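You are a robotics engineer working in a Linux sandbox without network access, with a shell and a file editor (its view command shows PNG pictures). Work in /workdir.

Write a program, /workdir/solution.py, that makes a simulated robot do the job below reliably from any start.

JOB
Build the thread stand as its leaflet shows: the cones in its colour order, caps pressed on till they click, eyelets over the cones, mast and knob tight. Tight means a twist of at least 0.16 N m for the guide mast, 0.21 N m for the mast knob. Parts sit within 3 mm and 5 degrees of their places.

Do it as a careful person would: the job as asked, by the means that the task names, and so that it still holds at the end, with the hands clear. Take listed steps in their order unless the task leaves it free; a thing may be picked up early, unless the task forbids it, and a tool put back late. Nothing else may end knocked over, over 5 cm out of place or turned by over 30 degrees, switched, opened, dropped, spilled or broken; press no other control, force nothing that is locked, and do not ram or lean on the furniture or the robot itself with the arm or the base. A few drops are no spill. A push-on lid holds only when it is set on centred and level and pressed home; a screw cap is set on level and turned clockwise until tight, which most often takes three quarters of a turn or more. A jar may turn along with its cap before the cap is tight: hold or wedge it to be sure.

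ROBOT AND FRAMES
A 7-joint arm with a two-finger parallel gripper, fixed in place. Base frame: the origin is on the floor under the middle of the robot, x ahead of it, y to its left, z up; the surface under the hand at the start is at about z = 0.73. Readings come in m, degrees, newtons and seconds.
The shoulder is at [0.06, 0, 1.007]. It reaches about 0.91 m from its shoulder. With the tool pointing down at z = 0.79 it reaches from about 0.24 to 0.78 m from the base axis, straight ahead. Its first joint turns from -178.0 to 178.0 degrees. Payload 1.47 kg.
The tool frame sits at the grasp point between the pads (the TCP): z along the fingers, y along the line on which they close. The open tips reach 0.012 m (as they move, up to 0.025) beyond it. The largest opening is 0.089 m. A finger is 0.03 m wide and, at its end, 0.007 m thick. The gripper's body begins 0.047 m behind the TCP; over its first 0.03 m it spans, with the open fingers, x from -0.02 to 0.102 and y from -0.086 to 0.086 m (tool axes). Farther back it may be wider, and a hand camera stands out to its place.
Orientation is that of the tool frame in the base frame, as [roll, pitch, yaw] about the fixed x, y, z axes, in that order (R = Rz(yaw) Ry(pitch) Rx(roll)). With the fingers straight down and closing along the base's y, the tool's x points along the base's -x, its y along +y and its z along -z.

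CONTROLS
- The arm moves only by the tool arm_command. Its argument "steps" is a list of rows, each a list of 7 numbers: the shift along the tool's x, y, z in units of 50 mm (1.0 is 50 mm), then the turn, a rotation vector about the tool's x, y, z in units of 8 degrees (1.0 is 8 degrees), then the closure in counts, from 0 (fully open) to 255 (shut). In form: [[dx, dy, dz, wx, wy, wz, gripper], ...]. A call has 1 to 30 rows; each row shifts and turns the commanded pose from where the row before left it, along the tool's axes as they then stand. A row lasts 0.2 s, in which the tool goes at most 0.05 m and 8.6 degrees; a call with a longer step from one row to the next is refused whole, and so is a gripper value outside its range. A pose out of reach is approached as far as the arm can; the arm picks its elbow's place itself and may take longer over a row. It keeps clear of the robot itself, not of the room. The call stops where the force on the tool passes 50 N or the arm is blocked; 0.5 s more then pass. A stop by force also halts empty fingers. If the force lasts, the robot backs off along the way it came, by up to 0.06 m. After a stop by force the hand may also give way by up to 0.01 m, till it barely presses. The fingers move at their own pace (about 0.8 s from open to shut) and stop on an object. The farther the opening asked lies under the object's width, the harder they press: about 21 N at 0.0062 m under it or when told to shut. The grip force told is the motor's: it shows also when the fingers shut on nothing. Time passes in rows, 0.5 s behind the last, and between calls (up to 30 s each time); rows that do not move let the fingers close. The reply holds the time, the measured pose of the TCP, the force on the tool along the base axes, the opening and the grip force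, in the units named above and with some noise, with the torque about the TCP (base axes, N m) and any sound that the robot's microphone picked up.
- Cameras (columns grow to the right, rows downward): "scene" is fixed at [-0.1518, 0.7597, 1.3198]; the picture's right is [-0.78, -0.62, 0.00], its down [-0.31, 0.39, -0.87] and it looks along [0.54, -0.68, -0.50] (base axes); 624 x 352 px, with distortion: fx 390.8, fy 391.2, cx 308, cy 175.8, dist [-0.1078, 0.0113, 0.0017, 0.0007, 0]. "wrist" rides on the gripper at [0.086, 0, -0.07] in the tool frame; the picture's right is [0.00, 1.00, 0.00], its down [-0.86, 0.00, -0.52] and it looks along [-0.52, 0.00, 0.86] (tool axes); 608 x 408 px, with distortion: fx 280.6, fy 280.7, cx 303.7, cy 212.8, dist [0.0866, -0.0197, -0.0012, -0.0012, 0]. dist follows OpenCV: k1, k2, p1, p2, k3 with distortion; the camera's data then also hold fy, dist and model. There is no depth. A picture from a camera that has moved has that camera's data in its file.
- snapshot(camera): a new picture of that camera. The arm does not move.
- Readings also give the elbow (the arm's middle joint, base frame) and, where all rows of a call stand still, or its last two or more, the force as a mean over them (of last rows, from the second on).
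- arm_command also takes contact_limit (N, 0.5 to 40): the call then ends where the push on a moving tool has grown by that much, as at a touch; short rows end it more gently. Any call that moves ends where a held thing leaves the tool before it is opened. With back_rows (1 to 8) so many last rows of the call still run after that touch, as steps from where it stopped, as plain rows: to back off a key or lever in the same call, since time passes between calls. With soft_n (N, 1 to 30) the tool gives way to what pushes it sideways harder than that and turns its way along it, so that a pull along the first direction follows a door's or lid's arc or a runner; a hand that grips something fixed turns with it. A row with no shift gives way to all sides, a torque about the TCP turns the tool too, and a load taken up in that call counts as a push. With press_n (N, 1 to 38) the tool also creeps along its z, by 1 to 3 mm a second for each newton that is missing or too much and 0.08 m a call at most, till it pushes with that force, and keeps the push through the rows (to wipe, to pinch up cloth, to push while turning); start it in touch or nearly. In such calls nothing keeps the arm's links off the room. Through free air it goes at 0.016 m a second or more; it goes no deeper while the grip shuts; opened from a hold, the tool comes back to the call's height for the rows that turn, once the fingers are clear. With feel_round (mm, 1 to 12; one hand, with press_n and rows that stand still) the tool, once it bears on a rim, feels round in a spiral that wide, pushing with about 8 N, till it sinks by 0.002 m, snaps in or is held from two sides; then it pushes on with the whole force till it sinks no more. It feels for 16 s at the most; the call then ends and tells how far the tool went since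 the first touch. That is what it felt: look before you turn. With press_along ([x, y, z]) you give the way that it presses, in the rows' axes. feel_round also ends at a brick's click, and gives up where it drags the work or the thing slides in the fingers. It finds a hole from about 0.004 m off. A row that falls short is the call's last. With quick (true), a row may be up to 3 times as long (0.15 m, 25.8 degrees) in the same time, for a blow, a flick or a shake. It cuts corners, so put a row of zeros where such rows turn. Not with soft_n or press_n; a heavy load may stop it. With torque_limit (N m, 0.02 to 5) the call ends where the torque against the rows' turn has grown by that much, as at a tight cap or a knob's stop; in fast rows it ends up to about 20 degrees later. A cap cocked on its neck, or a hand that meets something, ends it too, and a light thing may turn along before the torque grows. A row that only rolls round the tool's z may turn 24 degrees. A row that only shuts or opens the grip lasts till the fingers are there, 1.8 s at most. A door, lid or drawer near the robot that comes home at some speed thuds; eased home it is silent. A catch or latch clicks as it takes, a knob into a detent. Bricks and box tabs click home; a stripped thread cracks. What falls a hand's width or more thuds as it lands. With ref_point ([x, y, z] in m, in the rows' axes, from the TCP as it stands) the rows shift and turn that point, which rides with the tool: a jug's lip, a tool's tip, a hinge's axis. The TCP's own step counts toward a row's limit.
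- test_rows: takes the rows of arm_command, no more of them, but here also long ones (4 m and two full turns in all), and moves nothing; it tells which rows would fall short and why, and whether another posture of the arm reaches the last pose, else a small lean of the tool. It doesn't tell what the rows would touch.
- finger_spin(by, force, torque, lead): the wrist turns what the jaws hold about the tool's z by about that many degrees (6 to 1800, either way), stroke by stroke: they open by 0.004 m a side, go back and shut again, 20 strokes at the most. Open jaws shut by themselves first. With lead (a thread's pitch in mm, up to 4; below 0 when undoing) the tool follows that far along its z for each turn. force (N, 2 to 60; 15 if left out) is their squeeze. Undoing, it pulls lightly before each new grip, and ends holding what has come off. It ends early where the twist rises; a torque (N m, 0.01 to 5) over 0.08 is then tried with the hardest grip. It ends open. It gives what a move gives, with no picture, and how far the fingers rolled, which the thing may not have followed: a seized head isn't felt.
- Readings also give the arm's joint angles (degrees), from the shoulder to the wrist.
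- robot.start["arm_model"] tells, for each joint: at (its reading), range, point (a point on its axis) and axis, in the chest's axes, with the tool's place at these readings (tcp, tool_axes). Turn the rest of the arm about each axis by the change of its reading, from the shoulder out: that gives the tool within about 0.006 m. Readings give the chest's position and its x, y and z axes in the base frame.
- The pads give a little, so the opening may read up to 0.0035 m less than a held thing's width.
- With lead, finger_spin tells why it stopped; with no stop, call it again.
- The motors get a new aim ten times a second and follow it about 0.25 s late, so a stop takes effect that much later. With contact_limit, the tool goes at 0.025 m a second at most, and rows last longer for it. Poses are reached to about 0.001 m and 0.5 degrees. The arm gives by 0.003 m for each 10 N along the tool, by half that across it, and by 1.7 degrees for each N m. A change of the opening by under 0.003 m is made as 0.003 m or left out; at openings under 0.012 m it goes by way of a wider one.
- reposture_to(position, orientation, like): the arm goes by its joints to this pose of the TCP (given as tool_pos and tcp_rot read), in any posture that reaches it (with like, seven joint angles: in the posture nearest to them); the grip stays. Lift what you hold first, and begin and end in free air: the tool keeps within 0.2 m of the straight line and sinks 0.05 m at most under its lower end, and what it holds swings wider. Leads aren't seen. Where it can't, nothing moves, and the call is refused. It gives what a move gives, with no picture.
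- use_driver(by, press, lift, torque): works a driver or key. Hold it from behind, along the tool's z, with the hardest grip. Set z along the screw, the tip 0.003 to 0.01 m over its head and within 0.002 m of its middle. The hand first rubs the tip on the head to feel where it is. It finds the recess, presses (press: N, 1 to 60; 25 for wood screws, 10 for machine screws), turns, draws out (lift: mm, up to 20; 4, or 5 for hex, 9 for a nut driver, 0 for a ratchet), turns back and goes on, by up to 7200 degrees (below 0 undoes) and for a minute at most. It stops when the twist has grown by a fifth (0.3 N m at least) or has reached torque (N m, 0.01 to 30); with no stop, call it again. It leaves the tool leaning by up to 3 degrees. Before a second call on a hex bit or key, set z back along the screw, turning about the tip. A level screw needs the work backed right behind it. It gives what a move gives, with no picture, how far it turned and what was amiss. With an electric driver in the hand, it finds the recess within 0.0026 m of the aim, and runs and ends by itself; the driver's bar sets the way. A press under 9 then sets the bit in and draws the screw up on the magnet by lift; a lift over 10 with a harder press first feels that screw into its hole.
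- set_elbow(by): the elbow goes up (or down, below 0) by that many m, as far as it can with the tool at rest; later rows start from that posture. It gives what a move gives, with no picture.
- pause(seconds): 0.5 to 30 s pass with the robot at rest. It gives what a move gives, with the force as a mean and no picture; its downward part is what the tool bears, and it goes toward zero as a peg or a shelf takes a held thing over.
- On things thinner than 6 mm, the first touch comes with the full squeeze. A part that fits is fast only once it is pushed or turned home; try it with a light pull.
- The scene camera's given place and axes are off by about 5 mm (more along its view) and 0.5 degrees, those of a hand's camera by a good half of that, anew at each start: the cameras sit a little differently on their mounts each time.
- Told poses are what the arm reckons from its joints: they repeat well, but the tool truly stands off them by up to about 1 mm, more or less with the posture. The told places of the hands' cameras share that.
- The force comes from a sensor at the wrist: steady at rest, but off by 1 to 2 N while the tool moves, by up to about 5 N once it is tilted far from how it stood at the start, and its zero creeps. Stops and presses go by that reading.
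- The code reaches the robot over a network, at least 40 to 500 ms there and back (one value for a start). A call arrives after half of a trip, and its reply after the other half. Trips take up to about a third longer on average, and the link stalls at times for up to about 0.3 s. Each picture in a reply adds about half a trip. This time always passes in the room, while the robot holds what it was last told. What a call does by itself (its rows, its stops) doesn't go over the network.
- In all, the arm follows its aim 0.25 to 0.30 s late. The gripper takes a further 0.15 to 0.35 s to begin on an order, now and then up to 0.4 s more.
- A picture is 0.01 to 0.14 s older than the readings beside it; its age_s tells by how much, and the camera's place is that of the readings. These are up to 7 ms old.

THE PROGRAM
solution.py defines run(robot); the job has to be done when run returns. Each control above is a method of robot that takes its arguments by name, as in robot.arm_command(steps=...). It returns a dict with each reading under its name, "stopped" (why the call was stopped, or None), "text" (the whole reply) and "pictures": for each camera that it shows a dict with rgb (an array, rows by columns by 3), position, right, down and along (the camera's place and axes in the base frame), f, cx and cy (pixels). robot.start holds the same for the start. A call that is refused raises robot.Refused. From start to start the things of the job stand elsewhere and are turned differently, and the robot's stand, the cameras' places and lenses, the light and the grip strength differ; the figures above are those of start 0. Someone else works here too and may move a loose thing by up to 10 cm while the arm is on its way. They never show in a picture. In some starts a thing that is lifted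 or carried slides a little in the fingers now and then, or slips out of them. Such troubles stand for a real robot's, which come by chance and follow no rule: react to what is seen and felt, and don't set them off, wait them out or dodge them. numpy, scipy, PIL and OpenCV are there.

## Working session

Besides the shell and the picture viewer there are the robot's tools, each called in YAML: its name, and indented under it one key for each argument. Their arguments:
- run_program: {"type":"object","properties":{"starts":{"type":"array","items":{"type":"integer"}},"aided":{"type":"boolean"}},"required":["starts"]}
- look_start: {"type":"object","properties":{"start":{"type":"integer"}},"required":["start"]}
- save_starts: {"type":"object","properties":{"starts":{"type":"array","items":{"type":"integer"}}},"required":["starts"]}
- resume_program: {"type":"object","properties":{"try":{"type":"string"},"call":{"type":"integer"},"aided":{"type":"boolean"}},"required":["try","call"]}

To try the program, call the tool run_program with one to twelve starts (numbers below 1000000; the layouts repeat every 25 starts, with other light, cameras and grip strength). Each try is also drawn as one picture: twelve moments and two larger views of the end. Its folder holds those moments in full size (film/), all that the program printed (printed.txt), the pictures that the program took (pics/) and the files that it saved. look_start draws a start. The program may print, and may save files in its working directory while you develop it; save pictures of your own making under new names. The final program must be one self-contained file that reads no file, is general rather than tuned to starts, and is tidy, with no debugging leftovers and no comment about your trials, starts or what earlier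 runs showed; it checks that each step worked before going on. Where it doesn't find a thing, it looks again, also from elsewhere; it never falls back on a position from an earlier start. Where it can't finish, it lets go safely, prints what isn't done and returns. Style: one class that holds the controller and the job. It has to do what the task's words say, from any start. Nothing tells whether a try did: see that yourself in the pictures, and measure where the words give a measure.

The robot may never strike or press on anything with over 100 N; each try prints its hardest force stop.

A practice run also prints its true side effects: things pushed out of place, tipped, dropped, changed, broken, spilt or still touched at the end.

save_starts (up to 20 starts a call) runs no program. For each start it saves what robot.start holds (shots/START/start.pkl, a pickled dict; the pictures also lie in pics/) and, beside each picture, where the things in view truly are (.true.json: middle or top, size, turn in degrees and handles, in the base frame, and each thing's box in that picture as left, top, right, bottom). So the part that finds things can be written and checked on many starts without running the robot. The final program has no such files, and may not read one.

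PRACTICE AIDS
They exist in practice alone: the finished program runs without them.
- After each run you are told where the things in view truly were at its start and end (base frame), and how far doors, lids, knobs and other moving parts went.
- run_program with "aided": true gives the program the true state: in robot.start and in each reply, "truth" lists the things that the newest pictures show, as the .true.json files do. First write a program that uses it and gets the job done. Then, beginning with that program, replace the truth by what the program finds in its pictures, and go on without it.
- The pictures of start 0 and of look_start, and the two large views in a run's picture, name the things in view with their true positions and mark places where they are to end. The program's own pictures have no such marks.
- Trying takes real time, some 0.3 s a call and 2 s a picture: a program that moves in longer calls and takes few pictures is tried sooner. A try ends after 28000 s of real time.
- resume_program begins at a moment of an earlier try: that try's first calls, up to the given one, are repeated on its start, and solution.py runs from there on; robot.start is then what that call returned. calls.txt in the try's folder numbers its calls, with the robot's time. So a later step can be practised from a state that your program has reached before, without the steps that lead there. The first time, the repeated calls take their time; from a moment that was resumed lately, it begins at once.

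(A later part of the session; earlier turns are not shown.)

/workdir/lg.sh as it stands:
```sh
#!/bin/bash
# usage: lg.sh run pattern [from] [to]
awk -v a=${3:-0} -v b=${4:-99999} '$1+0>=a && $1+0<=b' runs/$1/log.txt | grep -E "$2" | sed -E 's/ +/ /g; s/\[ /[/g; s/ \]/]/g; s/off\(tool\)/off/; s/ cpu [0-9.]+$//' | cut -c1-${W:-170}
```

run_program:
  starts: [0,1,2,3,4,5]
  aided: true

```text
start 0: the program ran to its end; ended at 454 s after 218 calls; force stops 0; side effects: none; picture: runs/024_start0/film.png
truly, at the start (base frame, m): spool pin middle [0.565, -0.151, 0.81], turned -90.0 degrees; cone seat middle [0.47, -0.175, 0.751], turned -90.0 degrees; red thread cone middle [0.478, 0.33, 0.791], turned 125.0 degrees; spool pin middle [0.565, -0.197, 0.81], turned -90.0 degrees; cone seat middle [0.416, -0.272, 0.751], turned 50.0 degrees; yellow thread cone middle [0.383, 0.305, 0.791], turned -105.0 degrees; spool pin middle [0.565, -0.243, 0.81], turned -90.0 degrees; cone seat middle [0.304, -0.206, 0.751], turned -39.0 degrees; blue thread cone middle [0.56, 0.325, 0.791], turned -90.0 degrees; spool pin middle [0.565, -0.289, 0.81], turned -90.0 degrees; cone seat middle [0.643, -0.353, 0.742], turned 85.0 degrees; green thread cone middle [0.298, 0.288, 0.791], turned 5.0 degrees; thread guide middle [0.358, 0.05, 0.761], turned -90.0 degrees; spool cap middle [0.342, 0.481, 0.744], turned 133.0 degrees; spool cap middle [0.403, 0.414, 0.748], turned 8.0 degrees; spool cap middle [0.305, 0.412, 0.748], turned -52.0 degrees
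truly, at the end (base frame, m): spool pin middle [0.497, 0.164, 0.815], turned -45.0 degrees; cone seat middle [0.47, -0.175, 0.751], turned -90.0 degrees; red thread cone middle [0.478, 0.33, 0.791], turned 125.0 degrees; spool pin middle [0.497, 0.088, 0.815], turned 169.0 degrees; cone seat middle [0.416, -0.272, 0.751], turned 50.0 degrees; yellow thread cone middle [0.383, 0.305, 0.791], turned -105.0 degrees; spool pin middle [0.497, 0.012, 0.815], turned -62.0 degrees; cone seat middle [0.304, -0.206, 0.751], turned -39.0 degrees; blue thread cone middle [0.56, 0.325, 0.791], turned -90.0 degrees; spool pin middle [0.497, -0.064, 0.815], turned -65.0 degrees; cone seat middle [0.643, -0.353, 0.742], turned 85.0 degrees; green thread cone middle [0.298, 0.288, 0.791], turned 5.0 degrees; thread guide middle [0.358, 0.05, 0.761], turned -90.0 degrees; spool cap middle [0.342, 0.481, 0.744], turned 133.0 degrees; spool cap middle [0.403, 0.414, 0.748], turned 9.0 degrees; spool cap middle [0.305, 0.412, 0.748], turned -52.0 degrees
Trying again, as the pin slipped out of the fingers.
The thread stand is built.

start 1: the program ran to its end; ended at 771 s after 470 calls; force stops 0; side effects: none; picture: runs/024_start1/film.png
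truly, at the start (base frame, m): spool pin middle [0.506, 0.363, 0.81], turned -45.0 degrees; cone seat middle [0.499, 0.28, 0.751], turned 134.0 degrees; red thread cone middle [0.103, 0.626, 0.791], turned -45.0 degrees; spool pin middle [0.539, 0.331, 0.81], turned -45.0 degrees; cone seat middle [0.712, 0.271, 0.742], turned -179.0 degrees; yellow thread cone middle [0.128, 0.803, 0.791], turned -136.0 degrees; spool pin middle [0.571, 0.298, 0.81], turned -45.0 degrees; cone seat middle [0.371, 0.201, 0.751], turned 34.0 degrees; blue thread cone middle [0.166, 0.696, 0.791], turned -45.0 degrees; spool pin middle [0.604, 0.266, 0.81], turned -45.0 degrees; cone seat middle [0.448, 0.049, 0.751], turned -135.0 degrees; green thread cone middle [0.035, 0.671, 0.791], turned -148.0 degrees; thread guide middle [0.217, 0.359, 0.761], turned -45.0 degrees; spool cap middle [-0.045, 0.645, 0.748], turned 83.0 degrees; spool cap middle [0.003, 0.511, 0.748], turned 179.0 degrees; spool cap middle [-0.097, 0.581, 0.748], turned 35.0 degrees
truly, at the end (base frame, m): spool pin middle [0.289, 0.484, 0.815], turned -15.0 degrees; cone seat middle [0.499, 0.28, 0.751], turned 134.0 degrees; red thread cone middle [0.099, 0.63, 0.791], turned -48.0 degrees; spool pin middle [0.236, 0.538, 0.815], turned -173.0 degrees; cone seat middle [0.712, 0.271, 0.742], turned -179.0 degrees; yellow thread cone middle [0.128, 0.803, 0.791], turned -136.0 degrees; spool pin middle [0.343, 0.431, 0.815], turned -19.0 degrees; cone seat middle [0.371, 0.201, 0.751], turned 34.0 degrees; blue thread cone middle [0.166, 0.697, 0.791], turned -45.0 degrees; spool pin middle [0.397, 0.377, 0.815], turned -22.0 degrees; cone seat middle [0.448, 0.05, 0.751], turned -135.0 degrees; green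 thread cone middle [0.035, 0.671, 0.791], turned -148.0 degrees; thread guide middle [0.214, 0.356, 0.761], turned -42.0 degrees; spool cap middle [-0.046, 0.644, 0.748], turned 83.0 degrees; spool cap middle [0.003, 0.511, 0.748], turned 179.0 degrees; spool cap middle [-0.097, 0.581, 0.748], turned 35.0 degrees
Trying again, as the pin slipped out of the fingers.
Trying again, as the pin slipped out of the fingers.
Trying again, as the pin does not sit at its place.
Trying again, as the pin would not go on.
The thread stand is built.

start 2: the program ran to its end; ended at 403 s after 202 calls; force stops 0; side effects: none; picture: runs/024_start2/film.png
truly, at the start (base frame, m): spool pin middle [0.615, -0.051, 0.81], turned -90.0 degrees; cone seat middle [0.563, -0.288, 0.747], turned -68.0 degrees; red thread cone middle [0.477, 0.436, 0.791], turned 50.0 degrees; spool pin middle [0.615, -0.097, 0.81], turned -90.0 degrees; cone seat middle [0.551, -0.132, 0.751], turned -19.0 degrees; yellow thread cone middle [0.61, 0.52, 0.791], turned -90.0 degrees; spool pin middle [0.615, -0.143, 0.81], turned -90.0 degrees; cone seat middle [0.437, -0.122, 0.751], turned -109.0 degrees; blue thread cone middle [0.61, 0.425, 0.791], turned -90.0 degrees; spool pin middle [0.615, -0.189, 0.81], turned -90.0 degrees; cone seat middle [0.383, -0.213, 0.751], turned 140.0 degrees; green thread cone middle [0.515, 0.515, 0.791], turned -90.0 degrees; thread guide middle [0.407, 0.15, 0.761], turned -90.0 degrees; spool cap middle [0.403, 0.546, 0.748], turned -92.0 degrees; spool cap middle [0.352, 0.472, 0.748], turned 29.0 degrees; spool cap middle [0.405, 0.468, 0.748], turned -90.0 degrees
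truly, at the end (base frame, m): spool pin middle [0.547, 0.264, 0.815], turned -56.0 degrees; cone seat middle [0.563, -0.288, 0.747], turned -68.0 degrees; red thread cone middle [0.477, 0.436, 0.791], turned 50.0 degrees; spool pin middle [0.547, 0.189, 0.815], turned -56.0 degrees; cone seat middle [0.551, -0.132, 0.751], turned -19.0 degrees; yellow thread cone middle [0.61, 0.52, 0.791], turned -90.0 degrees; spool pin middle [0.547, 0.112, 0.815], turned 87.0 degrees; cone seat middle [0.437, -0.122, 0.751], turned -109.0 degrees; blue thread cone middle [0.61, 0.425, 0.791], turned -90.0 degrees; spool pin middle [0.547, 0.036, 0.815], turned -67.0 degrees; cone seat middle [0.383, -0.213, 0.751], turned 140.0 degrees; green thread cone middle [0.515, 0.515, 0.791], turned -90.0 degrees; thread guide middle [0.407, 0.15, 0.761], turned -90.0 degrees; spool cap middle [0.403, 0.546, 0.748], turned -92.0 degrees; spool cap middle [0.352, 0.472, 0.748], turned 29.0 degrees; spool cap middle [0.405, 0.468, 0.748], turned -90.0 degrees
Trying again, as the pin slipped out of the fingers.
The thread stand is built.

start 3: the program ran to its end; ended at 379 s after 242 calls; force stops 0; side effects: none; picture: runs/024_start3/film.png
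truly, at the start (base frame, m): spool pin middle [0.612, 0.257, 0.81], turned -45.0 degrees; cone seat middle [0.606, -0.053, 0.751], turned -41.0 degrees; red thread cone middle [0.209, 0.52, 0.791], turned -45.0 degrees; spool pin middle [0.645, 0.225, 0.81], turned -45.0 degrees; cone seat middle [0.652, 0.147, 0.751], turned -51.0 degrees; yellow thread cone middle [0.205, 0.658, 0.791], turned -45.0 degrees; spool pin middle [0.677, 0.192, 0.81], turned -45.0 degrees; cone seat middle [0.451, 0.068, 0.751], turned 113.0 degrees; blue thread cone middle [0.272, 0.59, 0.791], turned -45.0 degrees; spool pin middle [0.71, 0.16, 0.81], turned -45.0 degrees; cone seat middle [0.56, 0.013, 0.751], turned 63.0 degrees; green thread cone middle [0.141, 0.587, 0.791], turned -45.0 degrees; thread guide middle [0.324, 0.253, 0.761], turned -45.0 degrees; spool cap middle [0.214, 0.419, 0.748], turned 48.0 degrees; spool cap middle [0.095, 0.456, 0.748], turned -71.0 degrees; spool cap middle [0.097, 0.527, 0.748], turned 151.0 degrees
truly, at the end (base frame, m): spool pin middle [0.342, 0.432, 0.815], turned -12.0 degrees; cone seat middle [0.606, -0.053, 0.751], turned -41.0 degrees; red thread cone middle [0.209, 0.52, 0.791], turned -45.0 degrees; spool pin middle [0.395, 0.378, 0.815], turned -14.0 degrees; cone seat middle [0.652, 0.147, 0.751], turned -51.0 degrees; yellow thread cone middle [0.205, 0.658, 0.791], turned -45.0 degrees; spool pin middle [0.449, 0.324, 0.815], turned -20.0 degrees; cone seat middle [0.451, 0.068, 0.751], turned 113.0 degrees; blue thread cone middle [0.272, 0.59, 0.791], turned -45.0 degrees; spool pin middle [0.502, 0.271, 0.815], turned -25.0 degrees; cone seat middle [0.56, 0.013, 0.751], turned 63.0 degrees; green thread cone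 middle [0.141, 0.587, 0.791], turned -45.0 degrees; thread guide middle [0.324, 0.253, 0.761], turned -45.0 degrees; spool cap middle [0.214, 0.419, 0.748], turned 48.0 degrees; spool cap middle [0.095, 0.456, 0.748], turned -71.0 degrees; spool cap middle [0.097, 0.527, 0.748], turned 151.0 degrees
Trying again, as the pin would not go on.
A part could not be put back, as the pin slipped out of the fingers.
The thread stand is built.

start 4: the program ran to its end; ended at 778 s after 320 calls; force stops 0; side effects: none; picture: runs/024_start4/film.png
truly, at the start (base frame, m): spool pin middle [0.577, 0.293, 0.81], turned -45.0 degrees; cone seat middle [0.513, 0.128, 0.751], turned 80.0 degrees; red thread cone middle [0.178, 0.57, 0.791], turned 120.0 degrees; spool pin middle [0.61, 0.26, 0.81], turned -45.0 degrees; cone seat middle [0.653, 0.149, 0.751], turned 47.0 degrees; yellow thread cone middle [0.17, 0.693, 0.791], turned -45.0 degrees; spool pin middle [0.642, 0.228, 0.81], turned -45.0 degrees; cone seat middle [0.755, 0.15, 0.749], turned 45.0 degrees; blue thread cone middle [0.237, 0.626, 0.791], turned -45.0 degrees; spool pin middle [0.675, 0.195, 0.81], turned -45.0 degrees; cone seat middle [0.554, -0.016, 0.751], turned -94.0 degrees; green thread cone middle [0.088, 0.405, 0.791], turned 130.0 degrees; thread guide middle [0.288, 0.288, 0.761], turned -45.0 degrees; spool cap middle [0.21, 0.501, 0.748], turned 120.0 degrees; spool cap middle [0.129, 0.513, 0.748], turned 78.0 degrees; spool cap middle [-0.022, 0.491, 0.745], turned -83.0 degrees
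truly, at the end (base frame, m): spool pin middle [0.577, 0.293, 0.81], turned -45.0 degrees; cone seat middle [0.513, 0.128, 0.751], turned 80.0 degrees; red thread cone middle [0.178, 0.57, 0.791], turned 120.0 degrees; spool pin middle [0.385, 0.422, 0.77], turned 71.0 degrees; cone seat middle [0.653, 0.149, 0.751], turned 47.0 degrees; yellow thread cone middle [0.17, 0.693, 0.791], turned -45.0 degrees; spool pin middle [0.642, 0.228, 0.81], turned -45.0 degrees; cone seat middle [0.755, 0.15, 0.749], turned 45.0 degrees; blue thread cone middle [0.237, 0.626, 0.791], turned -45.0 degrees; spool pin middle [0.675, 0.195, 0.81], turned -45.0 degrees; cone seat middle [0.554, -0.016, 0.751], turned -94.0 degrees; green thread cone middle [0.088, 0.405, 0.791], turned 130.0 degrees; thread guide middle [0.288, 0.288, 0.761], turned -45.0 degrees; spool cap middle [0.21, 0.501, 0.748], turned 120.0 degrees; spool cap middle [0.129, 0.513, 0.748], turned 79.0 degrees; spool cap middle [-0.022, 0.491, 0.745], turned -83.0 degrees
Trying again, as the pin slipped out of the fingers.
Trying again, as the fingers met something above the pin.
Trying again, as the fingers met something above the pin.
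Trying again, as the fingers met something above the pin.
Trying again, as the fingers met something above the pin.
Trying again, as the fingers met something above the pin.
Trying again, as the fingers met something above the pin.
Trying again, as the fingers met something above the pin.
Trying again, as the fingers met something above the pin.
Trying again, as the fingers met something above the pin.
Trying again, as the fingers met something above the pin.
Trying again, as the fingers met something above the pin.
Stopped, as the pin could not be fitted. Not fitted: red, yellow, blue, green, cap, cap, cap, cap, knob, guide, mast, seat, seat, seat, seat, pin, pin, pin, pin

start 5: the program ran to its end; ended at 256 s after 126 calls; force stops 0; side effects: none; picture: runs/024_start5/film.png
truly, at the start (base frame, m): spool pin middle [0.648, 0.293, 0.81], turned -45.0 degrees; cone seat middle [0.641, 0.173, 0.751], turned -134.0 degrees; red thread cone middle [0.277, 0.526, 0.791], turned -160.0 degrees; spool pin middle [0.68, 0.26, 0.81], turned -45.0 degrees; cone seat middle [0.831, 0.209, 0.747], turned -121.0 degrees; yellow thread cone middle [0.24, 0.693, 0.791], turned -45.0 degrees; spool pin middle [0.713, 0.228, 0.81], turned -45.0 degrees; cone seat middle [0.8, 0.102, 0.747], turned 27.0 degrees; blue thread cone middle [0.308, 0.626, 0.791], turned -45.0 degrees; spool pin middle [0.745, 0.195, 0.81], turned -45.0 degrees; cone seat middle [0.582, 0.09, 0.751], turned -139.0 degrees; green thread cone middle [0.177, 0.622, 0.791], turned -45.0 degrees; thread guide middle [0.359, 0.288, 0.761], turned -45.0 degrees; spool cap middle [0.173, 0.386, 0.748], turned -103.0 degrees; spool cap middle [0.104, 0.449, 0.748], turned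 -89.0 degrees; spool cap middle [0.152, 0.508, 0.748], turned 88.0 degrees
truly, at the end (base frame, m): spool pin middle [0.377, 0.467, 0.815], turned -21.0 degrees; cone seat middle [0.641, 0.173, 0.751], turned -134.0 degrees; red thread cone middle [0.277, 0.526, 0.791], turned -160.0 degrees; spool pin middle [0.43, 0.414, 0.815], turned -22.0 degrees; cone seat middle [0.831, 0.209, 0.747], turned -121.0 degrees; yellow thread cone middle [0.24, 0.693, 0.791], turned -45.0 degrees; spool pin middle [0.484, 0.36, 0.815], turned -27.0 degrees; cone seat middle [0.8, 0.102, 0.747], turned 27.0 degrees; blue thread cone middle [0.308, 0.626, 0.791], turned -45.0 degrees; spool pin middle [0.538, 0.306, 0.815], turned -27.0 degrees; cone seat middle [0.582, 0.09, 0.751], turned -139.0 degrees; green thread cone middle [0.177, 0.622, 0.791], turned -45.0 degrees; thread guide middle [0.359, 0.288, 0.761], turned -45.0 degrees; spool cap middle [0.173, 0.386, 0.748], turned -103.0 degrees; spool cap middle [0.104, 0.449, 0.748], turned -89.0 degrees; spool cap middle [0.152, 0.508, 0.748], turned 88.0 degrees
The thread stand is built.
```

```bash
cd /workdir && for s in 0 1 2 3 4 5; do echo "--- $s"; ./lg.sh 024_start$s "DROP|TRY|TRIED|PRINT|RECOVERED|TIDY|STEP" | head -40; done
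```

```text
--- 0
 97 c31 === STEP pin [0. 114. 0.] real 298
 116 c41 DROP pin at row 9 of 10
 142 c55 === STEP pin [0. 38. 0.] real 376
 159 c64 DROP pin at row 3 of 9
 165 c65 PRINT Trying again, as the pin slipped out of the fingers.
 192 c79 RECOVERED pin [506. -178.9 743.6] err [2. -4.9 -1.4] tilt 90.9/90 
 203 c84 plan TIDY pin cost 35.9 pick [463.4 -16.2 766.8 105.7 -6. 0.1] place [383.2 -17.9 766.8 37.9 -2.1 5.6] lift 0.0 lean 96 open 29
 209 c87 plan TIDY pin cost 35.4 pick [463.4 -16.2 766.8 105.6 -6. 0.1] place [383.2 -17.9 766.8 37.9 -2.1 5.6] lift 0.0 lean 96 open 29
 244 c105 RECOVERED pin [383.9 -138.6 742.6] err [0.9 -5.6 -2.4] tilt 89.9/90 
 320 c146 TRY CAP
 372 c172 TRIED True catches True [0]
 372 c172 === STEP pin [0. -38. 0.] real 730
 410 c193 === STEP pin [0. -114. 0.] real 787
 448 c215 PRINT The thread stand is built.
--- 1
 92 c33 === STEP pin [0. 114. 0.] real 289
 109 c43 DROP pin at row 12 of 13
 117 c44 PRINT Trying again, as the pin slipped out of the fingers.
 148 c63 RECOVERED pin [128.9 423.6 745.] err [4.9 0.6 -0.] tilt 89.5/90 
 160 c67 plan TIDY pin cost 32.3 pick [442.3 87.4 765.4 254. -0. -0.] place [492. 87.8 765.8 272.2 0. 0.] lift 0.0 lean 90 open 29
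 166 c70 plan TIDY pin cost 31.1 pick [440.4 87.5 766.9 255.2 -1.8 -5.7] place [492. 87.8 767.2 272.2 0. -6.] lift 0.0 lean 84 open 29
 197 c89 RECOVERED pin [128.6 492.4 743.5] err [2.6 1.4 -1.5] tilt 89.5/90 
 220 c101 DROP pin at row 4 of 14
 226 c102 PRINT Trying again, as the pin slipped out of the fingers.
 251 c116 RECOVERED pin [123.1 491.5 748.6] err [1.1 3.5 3.6] tilt 90.0/90 
 348 c190 PRINT Trying again, as the pin does not sit at its place.
 381 c209 RECOVERED pin [194.7 568.4 766.4] err [-0.3 0.4 0.4] tilt 106.0/108 
 392 c213 plan TIDY pin cost 27.9 pick [570.8 72.6 794. 74.8 -9.9 -15.4] place [492.7 18.5 758.2 141.5 0. 0.] lift 7.3 lean -90 open 29
 399 c216 plan TIDY pin cost 25.9 pick [571. 72.6 794. 74.8 -9.9 -15.5] place [492.5 18.6 757.5 141.4 0. 0.] lift 8.0 lean -90 open 29
 431 c234 RECOVERED pin [484.3 176.5 745.9] err [1.3 3.5 0.9] tilt 87.7/90 
 556 c339 PRINT Trying again, as the pin would not go on.
 590 c356 RECOVERED pin [486.2 178.5 746.9] err [4.2 2.5 1.9] tilt 88.1/90 
 629 c381 TRY CAP
 672 c406 TRIED True catches True [0]
 672 c406 === STEP pin [0. 38. 0.] real 1233
 705 c426 === STEP pin [0. -38. 0.] real 1286
 735 c446 === STEP pin [0. -114. 0.] real 1333
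 766 c467 PRINT The thread stand is built.
--- 2
 95 c32 === STEP pin [0. 114. 0.] real 274
 114 c42 DROP pin at row 3 of 10
 134 c53 === STEP pin [0. 38. 0.] real 348
 166 c72 === STEP pin [0. -38. 0.] real 400
 184 c83 DROP pin at row 8 of 8
 191 c84 PRINT Trying again, as the pin slipped out of the fingers.
 225 c103 RECOVERED pin [653.1 109.6 761.7] err [0.1 0.6 1.7] tilt 103.7/110 
 237 c108 plan TIDY pin cost 29.2 pick [563.6 11.1 794.2 170.1 -0.4 19.9] place [492.5 -30.9 762.8 300.9 0. 0.] lift 2.8 lean 90 open 29
 241 c111 plan TIDY pin cost 28.7 pick [563.8 11.1 794.3 170.2 -0.5 20.5] place [492.4 -30.9 762.2 300.9 0. 0.] lift 3.4 lean 90 open 29
 274 c129 RECOVERED pin [481.5 -204.1 745.6] err [-0.5 -1.1 0.6] tilt 89.2/90 
 312 c152 TRY CAP
 363 c179 TRIED True catches True [0]
 363 c179 === STEP pin [0. -114. 0.] real 715
 397 c199 PRINT The thread stand is built.
--- 3
 90 c34 === STEP pin [0. 114. 0.] real 277
 108 c45 DROP pin at row 9 of 10
 222 c144 PRINT Trying again, as the pin would not go on.
 222 c144 DROP pin at row 5 of 10
 229 c145 PRINT A part could not be put back, as the pin slipped out of the fingers.
 252 c159 RECOVERED pin [486.3 361.9 836.] err [-0.7 -0.1 1.] tilt 0.0/0 
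 282 c177 === STEP pin [0. 38. 0.] real 675
 313 c197 === STEP pin [0. -38. 0.] real 724
 344 c219 === STEP pin [0. -114. 0.] real 776
 374 c239 PRINT The thread stand is built.
--- 4
 106 c32 === STEP pin [0. 114. 0.] real 294
 129 c42 DROP pin at row 12 of 13
 138 c43 PRINT Trying again, as the pin slipped out of the fingers.
 178 c62 RECOVERED pin [384.6 422.5 770.6] err [-0.4 0.5 0.6] tilt 88.0/90 
 204 c71 PRINT Trying again, as the fingers met something above the pin.
 235 c85 RECOVERED pin [385.9 421.9 769.6] err [0.9 -0.1 -0.4] tilt 89.6/90 
 259 c95 PRINT Trying again, as the fingers met something above the pin.
 295 c111 RECOVERED pin [385.4 421.9 772.9] err [0.4 -0.1 2.9] tilt 91.1/90 
 319 c121 PRINT Trying again, as the fingers met something above the pin.
 350 c135 RECOVERED pin [385.8 421.6 771.5] err [0.8 -0.4 1.5] tilt 90.1/90 
 375 c145 PRINT Trying again, as the fingers met something above the pin.
 407 c159 RECOVERED pin [385.6 422. 769.8] err [0.6 -0. -0.2] tilt 88.6/90 
 430 c169 PRINT Trying again, as the fingers met something above the pin.
 462 c183 RECOVERED pin [384.8 421.8 769.8] err [-0.2 -0.2 -0.2] tilt 91.1/90 
 486 c193 PRINT Trying again, as the fingers met something above the pin.
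 522 c209 RECOVERED pin [386. 422.1 772.9] err [1. 0.1 2.9] tilt 91.0/90 
 546 c219 PRINT Trying again, as the fingers met something above the pin.
 577 c233 RECOVERED pin [385.5 422. 770.7] err [0.5 -0. 0.7] tilt 90.0/90 
 601 c243 PRINT Trying again, as the fingers met something above the pin.
 632 c257 RECOVERED pin [385.4 422.5 770.7] err [0.4 0.5 0.7] tilt 91.0/90 
 656 c267 PRINT Trying again, as the fingers met something above the pin.
 692 c283 RECOVERED pin [385.3 422. 770.8] err [0.3 -0. 0.8] tilt 87.9/90 
 716 c293 PRINT Trying again, as the fingers met something above the pin.
 747 c307 RECOVERED pin [386.5 421.5 769.5] err [1.5 -0.5 -0.5] tilt 89.3/90 
 771 c317 PRINT Trying again, as the fingers met something above the pin.
 771 c317 PRINT Stopped, as the pin could not be fitted. Not fitted: red, yellow, blue, green, cap, cap, cap, cap, knob, guide, mast, seat, seat, seat, seat, pin, pin, pi
--- 5
 95 c33 === STEP pin [0. 114. 0.] real 289
 114 c43 DROP pin at row 6 of 10
 139 c56 === STEP pin [0. 38. 0.] real 365
 156 c65 DROP pin at row 4 of 9
 180 c79 === STEP pin [0. -38. 0.] real 433
 212 c99 === STEP pin [0. -114. 0.] real 493
 250 c123 PRINT The thread stand is built.
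```

```bash
cd /workdir && W=200 ./lg.sh 024_start4 "." 175 262
```

```text
 178 c62 snap 19 [301.1 457. 952.4] wrist 180 J [48 10 15 108 -3 63 2]
 178 c62 locate
 178 c62 red [178.5 570.2 791.6] err [0.5 0.2 0.6] tilt 0.2/0 q0.98
 178 c62 yellow [169.7 693.4 791.6] err [-0.3 0.4 0.6] tilt 0.1/0 q0.76
 178 c62 blue [237. 626.1 792.] err [0. 0.1 1.] tilt 0.3/0 q0.83
 178 c62 green [88.6 405.3 790.8] err [0.6 0.3 -0.2] tilt 0.2/0 q0.89
 178 c62 cap [209.7 501.8 748.8] err [-0.3 0.8 0.8] tilt 8.4/0 q0.99
 178 c62 cap [128.4 513.7 747.9] err [-0.6 0.7 -0.1] tilt 3.9/0 q0.94
 178 c62 cap [44.8 513.6 747.7] tilt 3.1 q0.92
 178 c62 cap [-23.7 491.7 739.5] err [-1.7 0.7 -5.5] tilt 29.2/31 q0.68
 178 c62 knob [681.8 243.6 750.1] tilt 13.8 q0.62
 178 c62 guide [288.5 288.6 761.1] err [0.5 0.6 0.1] tilt 0.3/0 q0.96
 178 c62 mast [293.4 576.7 841.7] tilt 0.3 q0.90
 178 c62 seat [513. 128.7 752.8] err [-0. 0.7 1.8] tilt 1.8/0 q0.90
 178 c62 seat [554.8 -15.5 752.] err [0.8 0.5 1.] tilt 1.4/0 q0.80
 178 c62 seat [652.9 149.9 752.5] err [-0.1 0.9 1.5] tilt 1.5/0 q0.89
 178 c62 seat [756. 150.2 749.] err [1. 0.2 -0.] tilt 9.6/16 q0.54
 178 c62 pin [384.6 422.5 770.6] err [-0.4 0.5 0.6] tilt 88.0/90 q0.99
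 178 c62 pin [577.4 293.2 810.6] err [0.4 0.2 0.6] tilt 0.2/0 q0.68
 178 c62 pin [641.9 228.3 810.9] err [-0.1 0.3 0.9] tilt 0.2/0 q0.83
 178 c62 pin [674.6 195.7 810.8] err [-0.4 0.7 0.8] tilt 0.1/0 q0.88
 178 c62 RECOVERED pin [384.6 422.5 770.6] err [-0.4 0.5 0.6] tilt 88.0/90 
 186 c64 snap 20 [385.5 421. 946.7] wrist 75 J [50 13 3 104 -1 63 105]
 191 c66 snap 21 [386.5 424.2 947.3] wrist 180 J [40 14 14 104 -4 63 3]
 191 c66 examine pin True [20, 21] [385.2 422.6 770.6] err [0.2 0.6 0.6] tilt 90.0/90 q0.90
 191 c66 plan pin cost 28.2 pick [550.2 47.6 794.7 293.1 9.9 28.3] place [519.7 64.7 864.2 290.4 -5.2 -59.8] lift 0.0 lean -60 open 29
 198 c69 snap 22 [431. 406.6 839.2] wrist 293 J [17 39 27 90 10 70 -124]
 198 c69 examine pin True [20, 21, 22] [385.4 422.4 770.6] err [0.4 0.4 0.6] tilt 90.0/90 q0.95
 198 c69 plan pin cost 26.3 pick [550.5 47.6 794.7 293.3 9.8 28.4] place [519.7 64.7 864.2 290.4 -5.2 -59.8] lift 0.0 lean -60 open 29
 202 c70 . 10r [431.4 406.5 800.9] F [0.5 -0.2 0.4] Tz 0.0 o29.2 stopped in row 10: TOUCH
 204 c71 PRINT Trying again, as the fingers met something above the pin.
 208 c73 . 5r [430.7 406.2 842.1] F [-0.3 0.3 0.] Tz 0.01 o43.3
 212 c76 snap 23 [355.1 402.4 1074.] wrist 281 J [23 5 32 94 -2 82 -99]
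 218 c78 snap 24 [410.2 414.7 1073.6] wrist 180 J [30 14 23 83 -6 84 4]
 218 c78 BOARD [386.9 387.1 764.9] 45.05
 218 c78 RECOVER pin [385.4 422.4 770.6]
 225 c81 snap 25 [403.4 399.3 989.3] wrist 78 J [36 10 15 101 -3 69 104]
 230 c83 snap 26 [403.1 445.4 989.6] wrist 180 J [31 19 26 91 -8 72 5]
 235 c85 snap 27 [358.8 434.2 989.4] wrist 282 J [19 13 40 101 -9 69 -96]
 235 c85 locate
 235 c85 red [178.5 570.2 791.6] err [0.5 0.2 0.6] tilt 0.2/0 q0.99
 235 c85 yellow [169.7 693.4 791.6] err [-0.3 0.4 0.6] tilt 0.1/0 q0.56
 235 c85 blue [237. 626.1 792.] err [0. 0.1 1.] tilt 0.3/0 q0.57
 235 c85 green [88.6 405.3 790.8] err [0.6 0.3 -0.2] tilt 0.2/0 q0.89
 235 c85 cap [209.7 501.8 748.8] err [-0.3 0.8 0.8] tilt 8.4/0 q0.91
 235 c85 cap [128.4 513.7 747.9] err [-0.6 0.7 -0.1] tilt 3.9/0 q0.90
 235 c85 cap [44.8 513.6 747.7] tilt 3.1 q0.96
 235 c85 cap [-23.7 491.7 739.5] err [-1.7 0.7 -5.5] tilt 29.2/31 q0.64
 235 c85 knob [681.8 243.6 750.1] tilt 13.8 q0.56
 235 c85 guide [288.5 288.6 761.1] err [0.5 0.6 0.1] tilt 0.3/0 q0.94
 235 c85 mast [293.4 576.7 841.7] tilt 0.3 q0.92
 235 c85 seat [513. 128.7 752.8] err [-0. 0.7 1.8] tilt 1.8/0 q0.91
 235 c85 seat [554.8 -15.5 752.] err [0.8 0.5 1.] tilt 1.4/0 q0.83
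 235 c85 seat [652.9 149.9 752.5] err [-0.1 0.9 1.5] tilt 1.5/0 q0.89
 235 c85 seat [756. 150.2 749.] err [1. 0.2 -0.] tilt 9.6/16 q0.25
 235 c85 pin [385.9 421.9 769.6] err [0.9 -0.1 -0.4] tilt 90.4/90 q1.00
 235 c85 pin [577.4 293.2 810.6] err [0.4 0.2 0.6] tilt 0.2/0 q0.76
 235 c85 pin [641.9 228.3 810.9] err [-0.1 0.3 0.9] tilt 0.2/0 q0.78
 235 c85 pin [674.6 195.7 810.8] err [-0.4 0.7 0.8] tilt 0.1/0 q0.69
 235 c85 RECOVERED pin [385.9 421.9 769.6] err [0.9 -0.1 -0.4] tilt 89.6/90 
 242 c88 snap 28 [384.3 423.1 944.6] wrist 285 J [18 16 38 105 -11 63 -97]
 246 c90 snap 29 [386.8 423.1 944.5] wrist 180 J [29 15 26 104 -7 63 5]
 246 c90 examine pin True [28, 29] [385.6 422.3 770.5] err [0.6 0.3 0.5] tilt 90.0/90 q0.98
 246 c90 plan pin cost 38.5 pick [550.3 47.6 794.7 293. 10. 28.3] place [519.7 64.7 864.2 290.4 -5.2 -59.8] lift 0.0 lean -60 open 29
 253 c93 snap 30 [431.7 406. 839.4] wrist 293 J [6 44 42 90 -2 70 -117]
 253 c93 examine pin True [28, 29, 30] [385.6 422.5 770.6] err [0.6 0.5 0.6] tilt 90.0/90 q0.98
 253 c93 plan pin cost 38.3 pick [550.6 47.6 794.7 293.2 9.8 28.3] place [519.7 64.7 864.2 290.4 -5.2 -59.8] lift 0.0 lean -60 open 29
 258 c94 . 10r [430.9 406.5 800.8] F [0.5 0. 0.4] Tz 0.02 o28.9 stopped in row 10: TOUCH
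 259 c95 PRINT Trying again, as the fingers met something above the pin.
```

View /workdir/runs/024_start4/film.png

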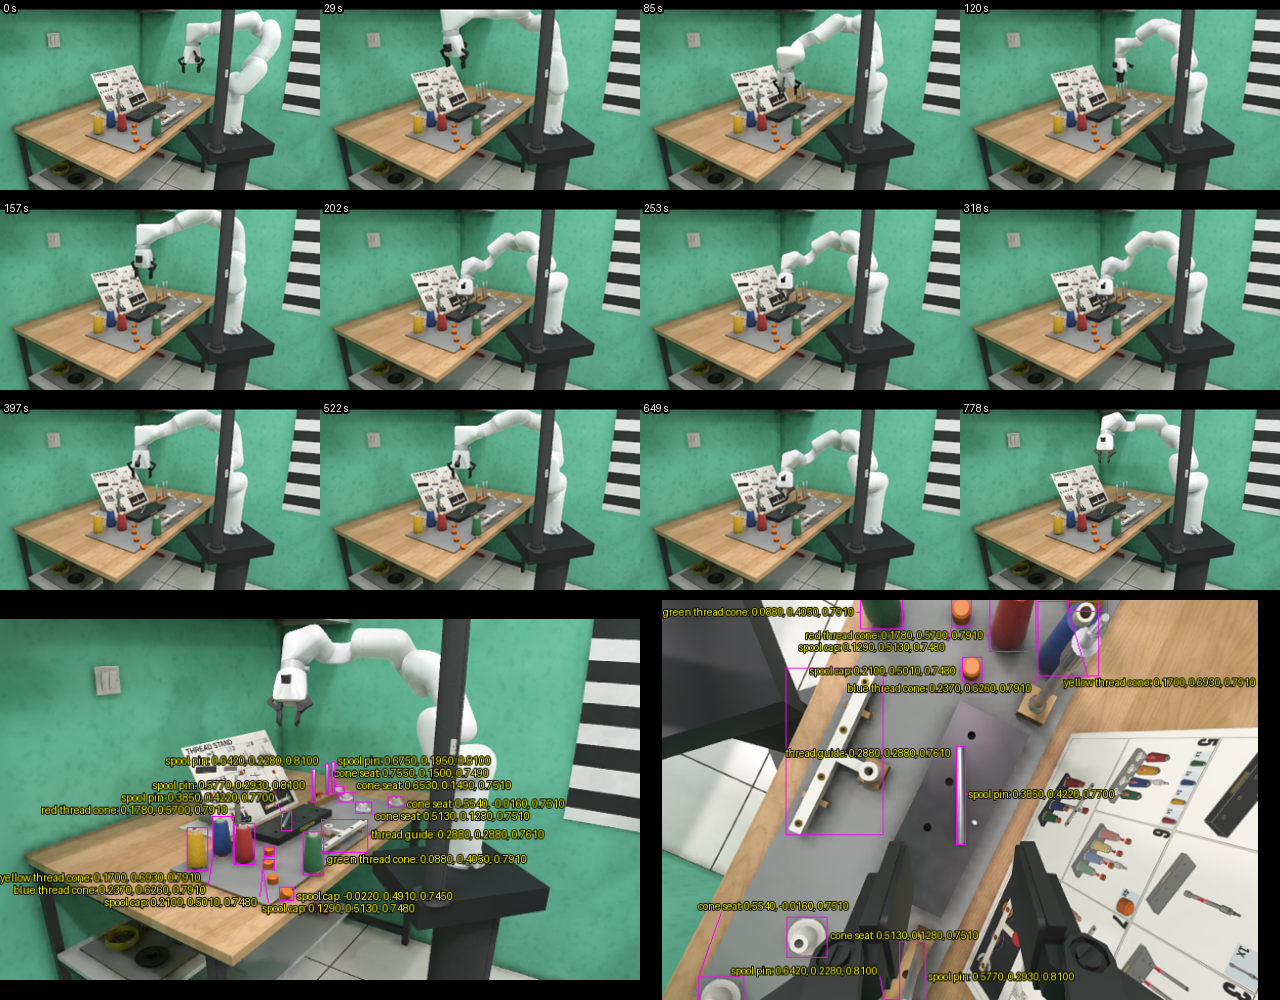

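```bash
cd /workdir && W=190 ./lg.sh 024_start1 "plan|took|hold|aim|peck|sits|PRINT|examine|DROP" 251 350; echo ...;  W=190 ./lg.sh 024_start1 "plan|took|hold|aim|peck|sits|PRINT|examine|DROP" 431 632
```

```text
 260 c121 examine pin True [35, 36] [124.3 491.4 745.8] err [2.3 3.4 0.8] tilt 90.0/90 q0.83
 260 c121 plan pin cost 30.2 pick [505.3 88. 769.8 75.7 -8.4 -28.8] place [559.1 69.6 864.3 75.5 34.4 49.2] lift 0.0 lean -60 open 29
 265 c124 examine pin True [35, 36, 37] [122.9 490.3 745.7] err [0.9 2.3 0.7] tilt 90.0/90 q0.85
 265 c124 plan pin cost 26.3 pick [502.8 88.2 769.8 77.1 -7.6 -29.] place [559.1 69.6 864.3 75.5 34.4 49.2] lift 0.0 lean -60 open 29
 270 c127 took pin o12.0 grasp [90.9 -0. 80.4]
 276 c131 hold pin moved [-0.7 -0.2 -0.1] [-0.1 -0.5 0.1] [235.6 538.7 877.6] err [0.6 0.7 0.6] tilt 0.6/1 q0.60 snap 38
 276 c131 aim [235.5 537.7 745.] off 0.00 0.00
 279 c133 hold pin moved [-0.3 0.2 0.1] [-0.1 -0.2 0.2] [235.5 537.1 855.2] err [1.5 1.1 0.2] tilt 0.4/2 q0.55 snap 39
 284 c136 peck pin miss off -0.53 -0.62 over rim -0.7
 287 c139 peck pin miss off -0.11 -0.64 over rim -1.0
 291 c142 peck pin miss off -0.59 0.34 over rim -1.0
 294 c145 peck pin miss off -0.40 -0.36 over rim -1.3
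 297 c148 peck pin miss off -0.15 0.33 over rim -1.7
 301 c152 peck pin miss off -0.43 -0.55 over rim -1.9
 305 c156 peck pin miss off 0.21 -0.40 over rim -1.9
 310 c160 peck pin miss off -0.42 0.69 over rim -1.9
 314 c164 peck pin miss off -0.24 0.22 over rim -2.0
 317 c167 peck pin miss off 0.05 0.56 over rim -2.2
 320 c170 peck pin miss off 0.12 0.70 over rim -2.4
 323 c173 peck pin miss off 0.10 0.05 over rim -2.6
 328 c177 hold pin moved [5. 0.7 40.4] [-0.2 -0.4 0.3] [209.7 556.3 852.6] err [-28.3 21.3 -26.4] tilt 1.4/5 q0.87 snap 40
 328 c177 aim [235.5 537.7 745.] off 0.00 0.00
 331 c179 hold pin moved [0.7 -0.5 -0.4] [-0. 0.4 0.] [236. 537.9 855.3] err [-28. 20.9 -27.7] tilt 0.5/7 q0.87 snap 41
 337 c182 peck pin ON off -0.44 -0.35 over rim -28.1
 340 c185 sits pin False [235.5 537.7 816.] tilt 0.0 q0.45
 348 c190 sits pin False [235.5 537.7 816.] tilt 0.0 q0.45
 348 c190 PRINT Trying again, as the pin does not sit at its place.
...
 440 c239 examine pin True [59, 60] [484.9 177.3 745.6] err [1.9 4.3 0.6] tilt 90.0/90 q0.78
 440 c239 plan pin cost 31.8 pick [425.4 27. 769.8 134.2 -9.7 -28.4] place [571.6 69.6 864.3 105.5 5.2 59.8] lift 0.0 lean -60 open 29
 443 c242 examine pin True [59, 60, 61] [484.6 177.2 745.6] err [1.6 4.2 0.6] tilt 90.0/90 q0.78
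 443 c242 plan pin cost 29.3 pick [425.1 26.9 769.8 134.4 -9.6 -28.4] place [571.6 69.6 864.3 105.5 5.2 59.8] lift 0.0 lean -60 open 29
 448 c244 took pin o12.0 grasp [91.6 0. 80.7]
 454 c248 hold pin moved [-0.3 -0.5 -0.] [0. -0.3 -0.1] [236.1 538.5 875.8] err [1.1 1.5 0.8] tilt 0.3/1 q0.62 snap 62
 454 c248 aim [235.5 537.7 745.] off -0.00 0.00
 456 c250 hold pin moved [-0.1 -0.2 -0.4] [-0. -0.1 0.] [236.2 537.4 856.2] err [1.2 1.4 0.2] tilt 0.3/1 q0.55 snap 63
 463 c255 peck pin miss off 0.23 -0.22 over rim -0.6
 466 c258 peck pin miss off 0.19 -0.15 over rim -0.7
 470 c262 peck pin miss off -0.47 -0.17 over rim -0.8
 474 c265 peck pin miss off -0.46 0.03 over rim -0.9
 477 c268 peck pin miss off -0.46 0.19 over rim -0.8
 480 c271 peck pin miss off -0.49 0.33 over rim -1.5
 483 c274 peck pin miss off -0.46 0.75 over rim -1.3
 487 c277 peck pin miss off -0.24 -0.19 over rim -1.7
 490 c280 peck pin miss off -0.08 0.18 over rim -2.0
 493 c283 peck pin miss off -0.17 0.37 over rim -2.0
 496 c286 peck pin miss off -0.06 0.64 over rim -1.9
 500 c290 peck pin miss off -0.01 -0.80 over rim -2.1
 505 c294 hold pin moved [-0.5 0.4 -0.3] [-0.1 -0.4 0.1] [237.7 538.1 877.1] err [0.7 2.1 0.1] tilt 0.7/2 q0.62 snap 64
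 505 c294 aim [235.5 537.7 745.] off -0.00 0.00
 507 c296 hold pin moved [-0.4 0.1 -0.1] [-0. -0.2 0.1] [235.2 537.7 855.8] err [1.2 1.7 -0.2] tilt 0.5/2 q0.50 snap 65
 515 c302 peck pin miss off -0.38 0.17 over rim -1.5
 518 c305 peck pin miss off -0.88 -0.65 over rim -1.9
 522 c309 peck pin miss off -0.37 -0.88 over rim -2.0
 526 c312 peck pin miss off -0.28 -0.13 over rim -2.0
 529 c315 peck pin miss off -0.03 -0.27 over rim -2.2
 532 c318 peck pin miss off -0.06 -0.73 over rim -2.4
 536 c321 peck pin miss off -0.07 -0.01 over rim -2.3
 539 c324 peck pin miss off -0.05 0.33 over rim -2.6
 542 c327 peck pin miss off 0.06 0.66 over rim -2.8
 546 c331 peck pin miss off 0.18 -0.15 over rim -2.7
 549 c334 peck pin miss off 0.12 -0.50 over rim -3.0
 553 c337 peck pin miss off -0.02 -0.03 over rim -3.0
 556 c339 PRINT Trying again, as the pin would not go on.
 598 c361 examine pin True [71, 72] [482.9 177.6 745.8] err [0.9 1.6 0.8] tilt 90.0/90 q0.75
 598 c361 plan pin cost 29.8 pick [425. 27.3 769.8 131.9 -10.6 -28.] place [571.5 69.6 864.3 105.4 5.2 59.8] lift 0.0 lean -60 open 29
 602 c364 examine pin True [71, 72, 73] [482.8 177.3 745.7] err [0.8 1.3 0.7] tilt 90.0/90 q0.79
 602 c364 plan pin cost 29.0 pick [424.7 27.2 769.8 132.2 -10.6 -28.1] place [571.6 69.6 864.3 105.5 5.2 59.8] lift 0.0 lean -60 open 29
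 606 c366 took pin o12.0 grasp [91.6 -0. 80.5]
 613 c371 hold pin moved [-1.3 -0.9 0.6] [0.2 -0.8 -0.3] [235.4 539.2 876.5] err [0.4 0.2 0.5] tilt 0.8/1 q0.98 snap 74
 613 c371 aim [235.5 537.7 745.] off -0.00 0.00
 616 c373 hold pin moved [-0.1 -0.2 -0.] [0. -0. -0.] [235.9 537.8 855.8] err [0.9 -0.2 0.8] tilt 0.1/1 q0.97 snap 75
 622 c376 peck pin ON off -0.55 0.44 over rim -20.1
 625 c379 sits pin True [235.5 537.7 816.] err [-0.5 -0.3 1.] tilt 0.0/0 q0.99
 629 c381 plan cap cost 4.4 pick [653.2 99.3 764.6 57.4 -0.6 -1.3] place [567.3 72.1 900.3 52.9 -8.2 -5.7] lift 0.0 lean 10 open 45
```

```bash
cd /workdir && W=190 ./lg.sh 024_start3 "plan|took|hold|aim|peck|sits|PRINT|examine|DROP" 90 225; for s in 0 1 2; do echo "-- $s"; W=150 ./lg.sh 024_start$s "." | sed -n '/TRY CAP/,/TRIED/p' | grep -E "^ ?[0-9]+ c[0-9]+ +(\.|peck|hold|TR)" ; done
```

```text
 90 c34 plan pin cost 0.3 pick [609.3 25. 858.9 75.6 -0.1 -0.] place [515.8 56.9 864.3 78.1 -0. 0.] lift 0.0 lean -0 open 29
 100 c40 examine pin True [11, 12] [612.3 257.5 811.] err [0.3 0.5 1.] tilt 0.0/0 q0.89
 100 c40 plan pin cost 0.0 pick [609.4 25. 859.5 78.2 -0. 0.] place [515.8 56.9 864.3 78.1 -0. 0.] lift 0.0 lean -0 open 29
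 106 c43 took pin o12.1 grasp [0.3 -0. 118.6]
 108 c45 DROP pin at row 9 of 10
 116 c48 hold pin moved [-0.5 -1.3 40.4] [0.3 0.3 -0.] [342.2 432.5 837.2] err [1.2 -1.5 2.2] tilt 0.4/0 q0.96 snap 13
 116 c48 aim [341.3 432.2 744.8] off -0.30 0.12
 119 c50 hold pin moved [-0. -0.3 0.6] [0.2 -0.2 -0.] [341.9 433.6 856.] err [0.9 -0.4 2.] tilt 0.6/1 q0.88 snap 14
 125 c54 peck pin miss off -0.96 -2.60 over rim -0.1
 129 c58 peck pin miss off -0.89 -2.81 over rim -0.1
 132 c61 peck pin miss off -0.47 -2.95 over rim -0.4
 136 c64 peck pin miss off -0.95 -2.61 over rim -0.5
 141 c70 peck pin miss off -1.02 -2.67 over rim -0.8
 144 c73 peck pin miss off -1.24 -0.93 over rim -1.3
 148 c76 peck pin miss off 0.23 -0.01 over rim -1.5
 151 c79 peck pin miss off -0.89 -0.99 over rim -1.6
 154 c82 peck pin miss off -0.12 -0.63 over rim -1.7
 158 c86 peck pin miss off -1.17 -0.42 over rim -1.9
 161 c89 peck pin miss off -1.60 0.28 over rim -2.1
 164 c92 peck pin miss off -0.68 -0.07 over rim -2.2
 169 c96 hold pin moved [-0.2 -0.2 -1.8] [0.1 0.4 0.] [341.2 433.7 836.7] err [2.2 3.7 0.7] tilt 0.8/4 q0.57 snap 15
 169 c96 aim [341.7 431.9 744.8] off 0.24 0.07
 172 c98 hold pin moved [-0.2 0.4 -0.3] [-0.1 0.2 0.] [341.2 432.1 856.8] err [1.2 4.1 0.8] tilt 0.2/4 q0.56 snap 16
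 177 c101 peck pin miss off -0.22 -0.34 over rim -0.4
 180 c104 peck pin miss off 0.05 0.23 over rim -0.5
 184 c108 peck pin miss off 0.70 -1.54 over rim -1.1
 188 c112 peck pin miss off -0.30 -0.27 over rim -1.1
 193 c117 peck pin miss off -0.01 -0.69 over rim -1.4
 196 c120 peck pin miss off 0.27 -0.41 over rim -1.7
 200 c124 peck pin miss off -0.66 1.22 over rim -1.7
 204 c128 peck pin miss off 0.76 0.51 over rim -1.9
 208 c132 peck pin miss off -0.30 0.44 over rim -2.3
 211 c135 peck pin miss off -0.87 0.15 over rim -2.4
 215 c139 peck pin miss off 0.34 -1.04 over rim -2.6
 219 c142 peck pin miss off 1.40 -0.55 over rim -2.7
 222 c144 PRINT Trying again, as the pin would not go on.
 222 c144 DROP pin at row 5 of 10
-- 0
 320 c146 TRY CAP
 334 c154 . 10r [402.4 415. 766.2] F [0.4 0. -0.3] Tz -0.01 o45.1
 342 c159 hold cap moved [-0.6 0.3 -0.9] [-0. 0.1 0.] [498.1 87.9 937.4] err [0.1 -0.1 0.4] tilt 0.2/0 q0.88 snap 40
 346 c160 . 9r [497.1 89.3 917.6] F [0.2 0.3 -0.4] Tz -0.01 o27.6
 348 c161 . 5r [497. 89.2 908.6] F [0.3 0.2 -0.5] Tz -0.01 o27.6
 349 c162 . 2r [497.2 89.3 904.2] F [0.2 0.3 -0.5] Tz -0.01 o27.6
 349 c162 peck cap ON off -0.03 0.46 over rim -7.9
 352 c163 . 9r [498. 89.5 900.9] F [0.3 0.1 0.2] Tz -0.01 o27.6 stopped in row 8: TOUCH
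 357 c166 . 9r [504.3 90.8 911.7] F [0.5 0.4 0.] Tz -0.01 o27.6 stopped in row 9: TOUCH
 367 c170 . 16r [401.7 415.6 764.6] F [0.4 -0.1 0.1] Tz -0.01 o27.6 stopped in row 16: TOUCH
 372 c172 . 5r [401.8 414.2 804.8] F [0.3 0.2 -0.4] Tz -0.01 o39.5
 372 c172 TRIED True catches True [0]
-- 1
 629 c381 TRY CAP
 640 c388 . 10r [-45.9 644.7 765.2] F [-0.7 0.7 -0.4] Tz 0.02 o44.4
 647 c393 hold cap moved [-0.2 -0.2 -0.] [0. 0.1 -0.] [236.2 538.8 937.6] err [0.2 -0.2 1.6] tilt 0.5/1 q0.99 snap 79
 651 c394 . 9r [235.4 537.5 916.6] F [-0.4 0.8 -0.1] Tz 0.02 o27.6
 652 c395 . 4r [234.5 538.4 908.7] F [-0.6 0.6 -0.1] Tz 0.02 o27.6
 653 c396 . 2r [234.7 538.1 903.7] F [-0.7 0.4 0.] Tz 0.02 o27.6
 653 c396 peck cap ON off -0.32 0.45 over rim -8.1
 655 c397 . 9r [234.6 538.3 901.] F [-0.5 0.7 0.6] Tz 0.02 o27.6 stopped in row 7: TOUCH
 660 c400 . 9r [229.1 534.5 911.9] F [-0.4 0.6 0.6] Tz 0.02 o27.6 stopped in row 9: TOUCH
 669 c404 . 15r [-46.2 644. 765.] F [-0.4 0.8 0.4] Tz 0.02 o27.6 stopped in row 15: TOUCH
 672 c406 . 5r [-46.3 644.1 805.4] F [-0.6 0.5 -0.6] Tz 0.02 o39.6
 672 c406 TRIED True catches True [0]
-- 2
 312 c152 TRY CAP
 327 c161 . 10r [402.2 546.4 766.5] F [-0.1 -0.1 -0.1] Tz -0.01 o44.8
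 336 c166 hold cap moved [-0.1 0.4 0.2] [-0. 0.1 0.] [548.1 112.5 935.4] err [0.1 0.5 1.4] tilt 0.1/0 q0.91 snap 45
 339 c167 . 8r [547.2 113.1 918.8] F [-0.2 0.2 -0.2] Tz 0.0 o27.2
 341 c168 . 5r [546.9 113.8 910.2] F [0. 0.1 0.2] Tz 0.0 o27.2
 342 c169 . 2r [547.8 113.4 905.6] F [-0.2 0.1 0.3] Tz -0.01 o27.2
 342 c169 peck cap ON off -1.02 0.09 over rim -7.8
 344 c170 . 9r [547.7 113.2 903.] F [-0.4 0.3 0.9] Tz 0.0 o27.2 stopped in row 6: TOUCH
 349 c173 . 9r [541.3 116.4 913.7] F [-0.2 0.1 0.5] Tz 0.0 o27.2 stopped in row 9: TOUCH
 359 c177 . 16r [402.3 546.1 766.7] F [-0.4 0. 0.4] Tz 0.0 o27.2 stopped in row 16: TOUCH
 363 c179 . 5r [402.6 546.1 806.6] F [0.1 -0.4 0.2] Tz 0.0 o39.6
 363 c179 TRIED True catches True [0]
```

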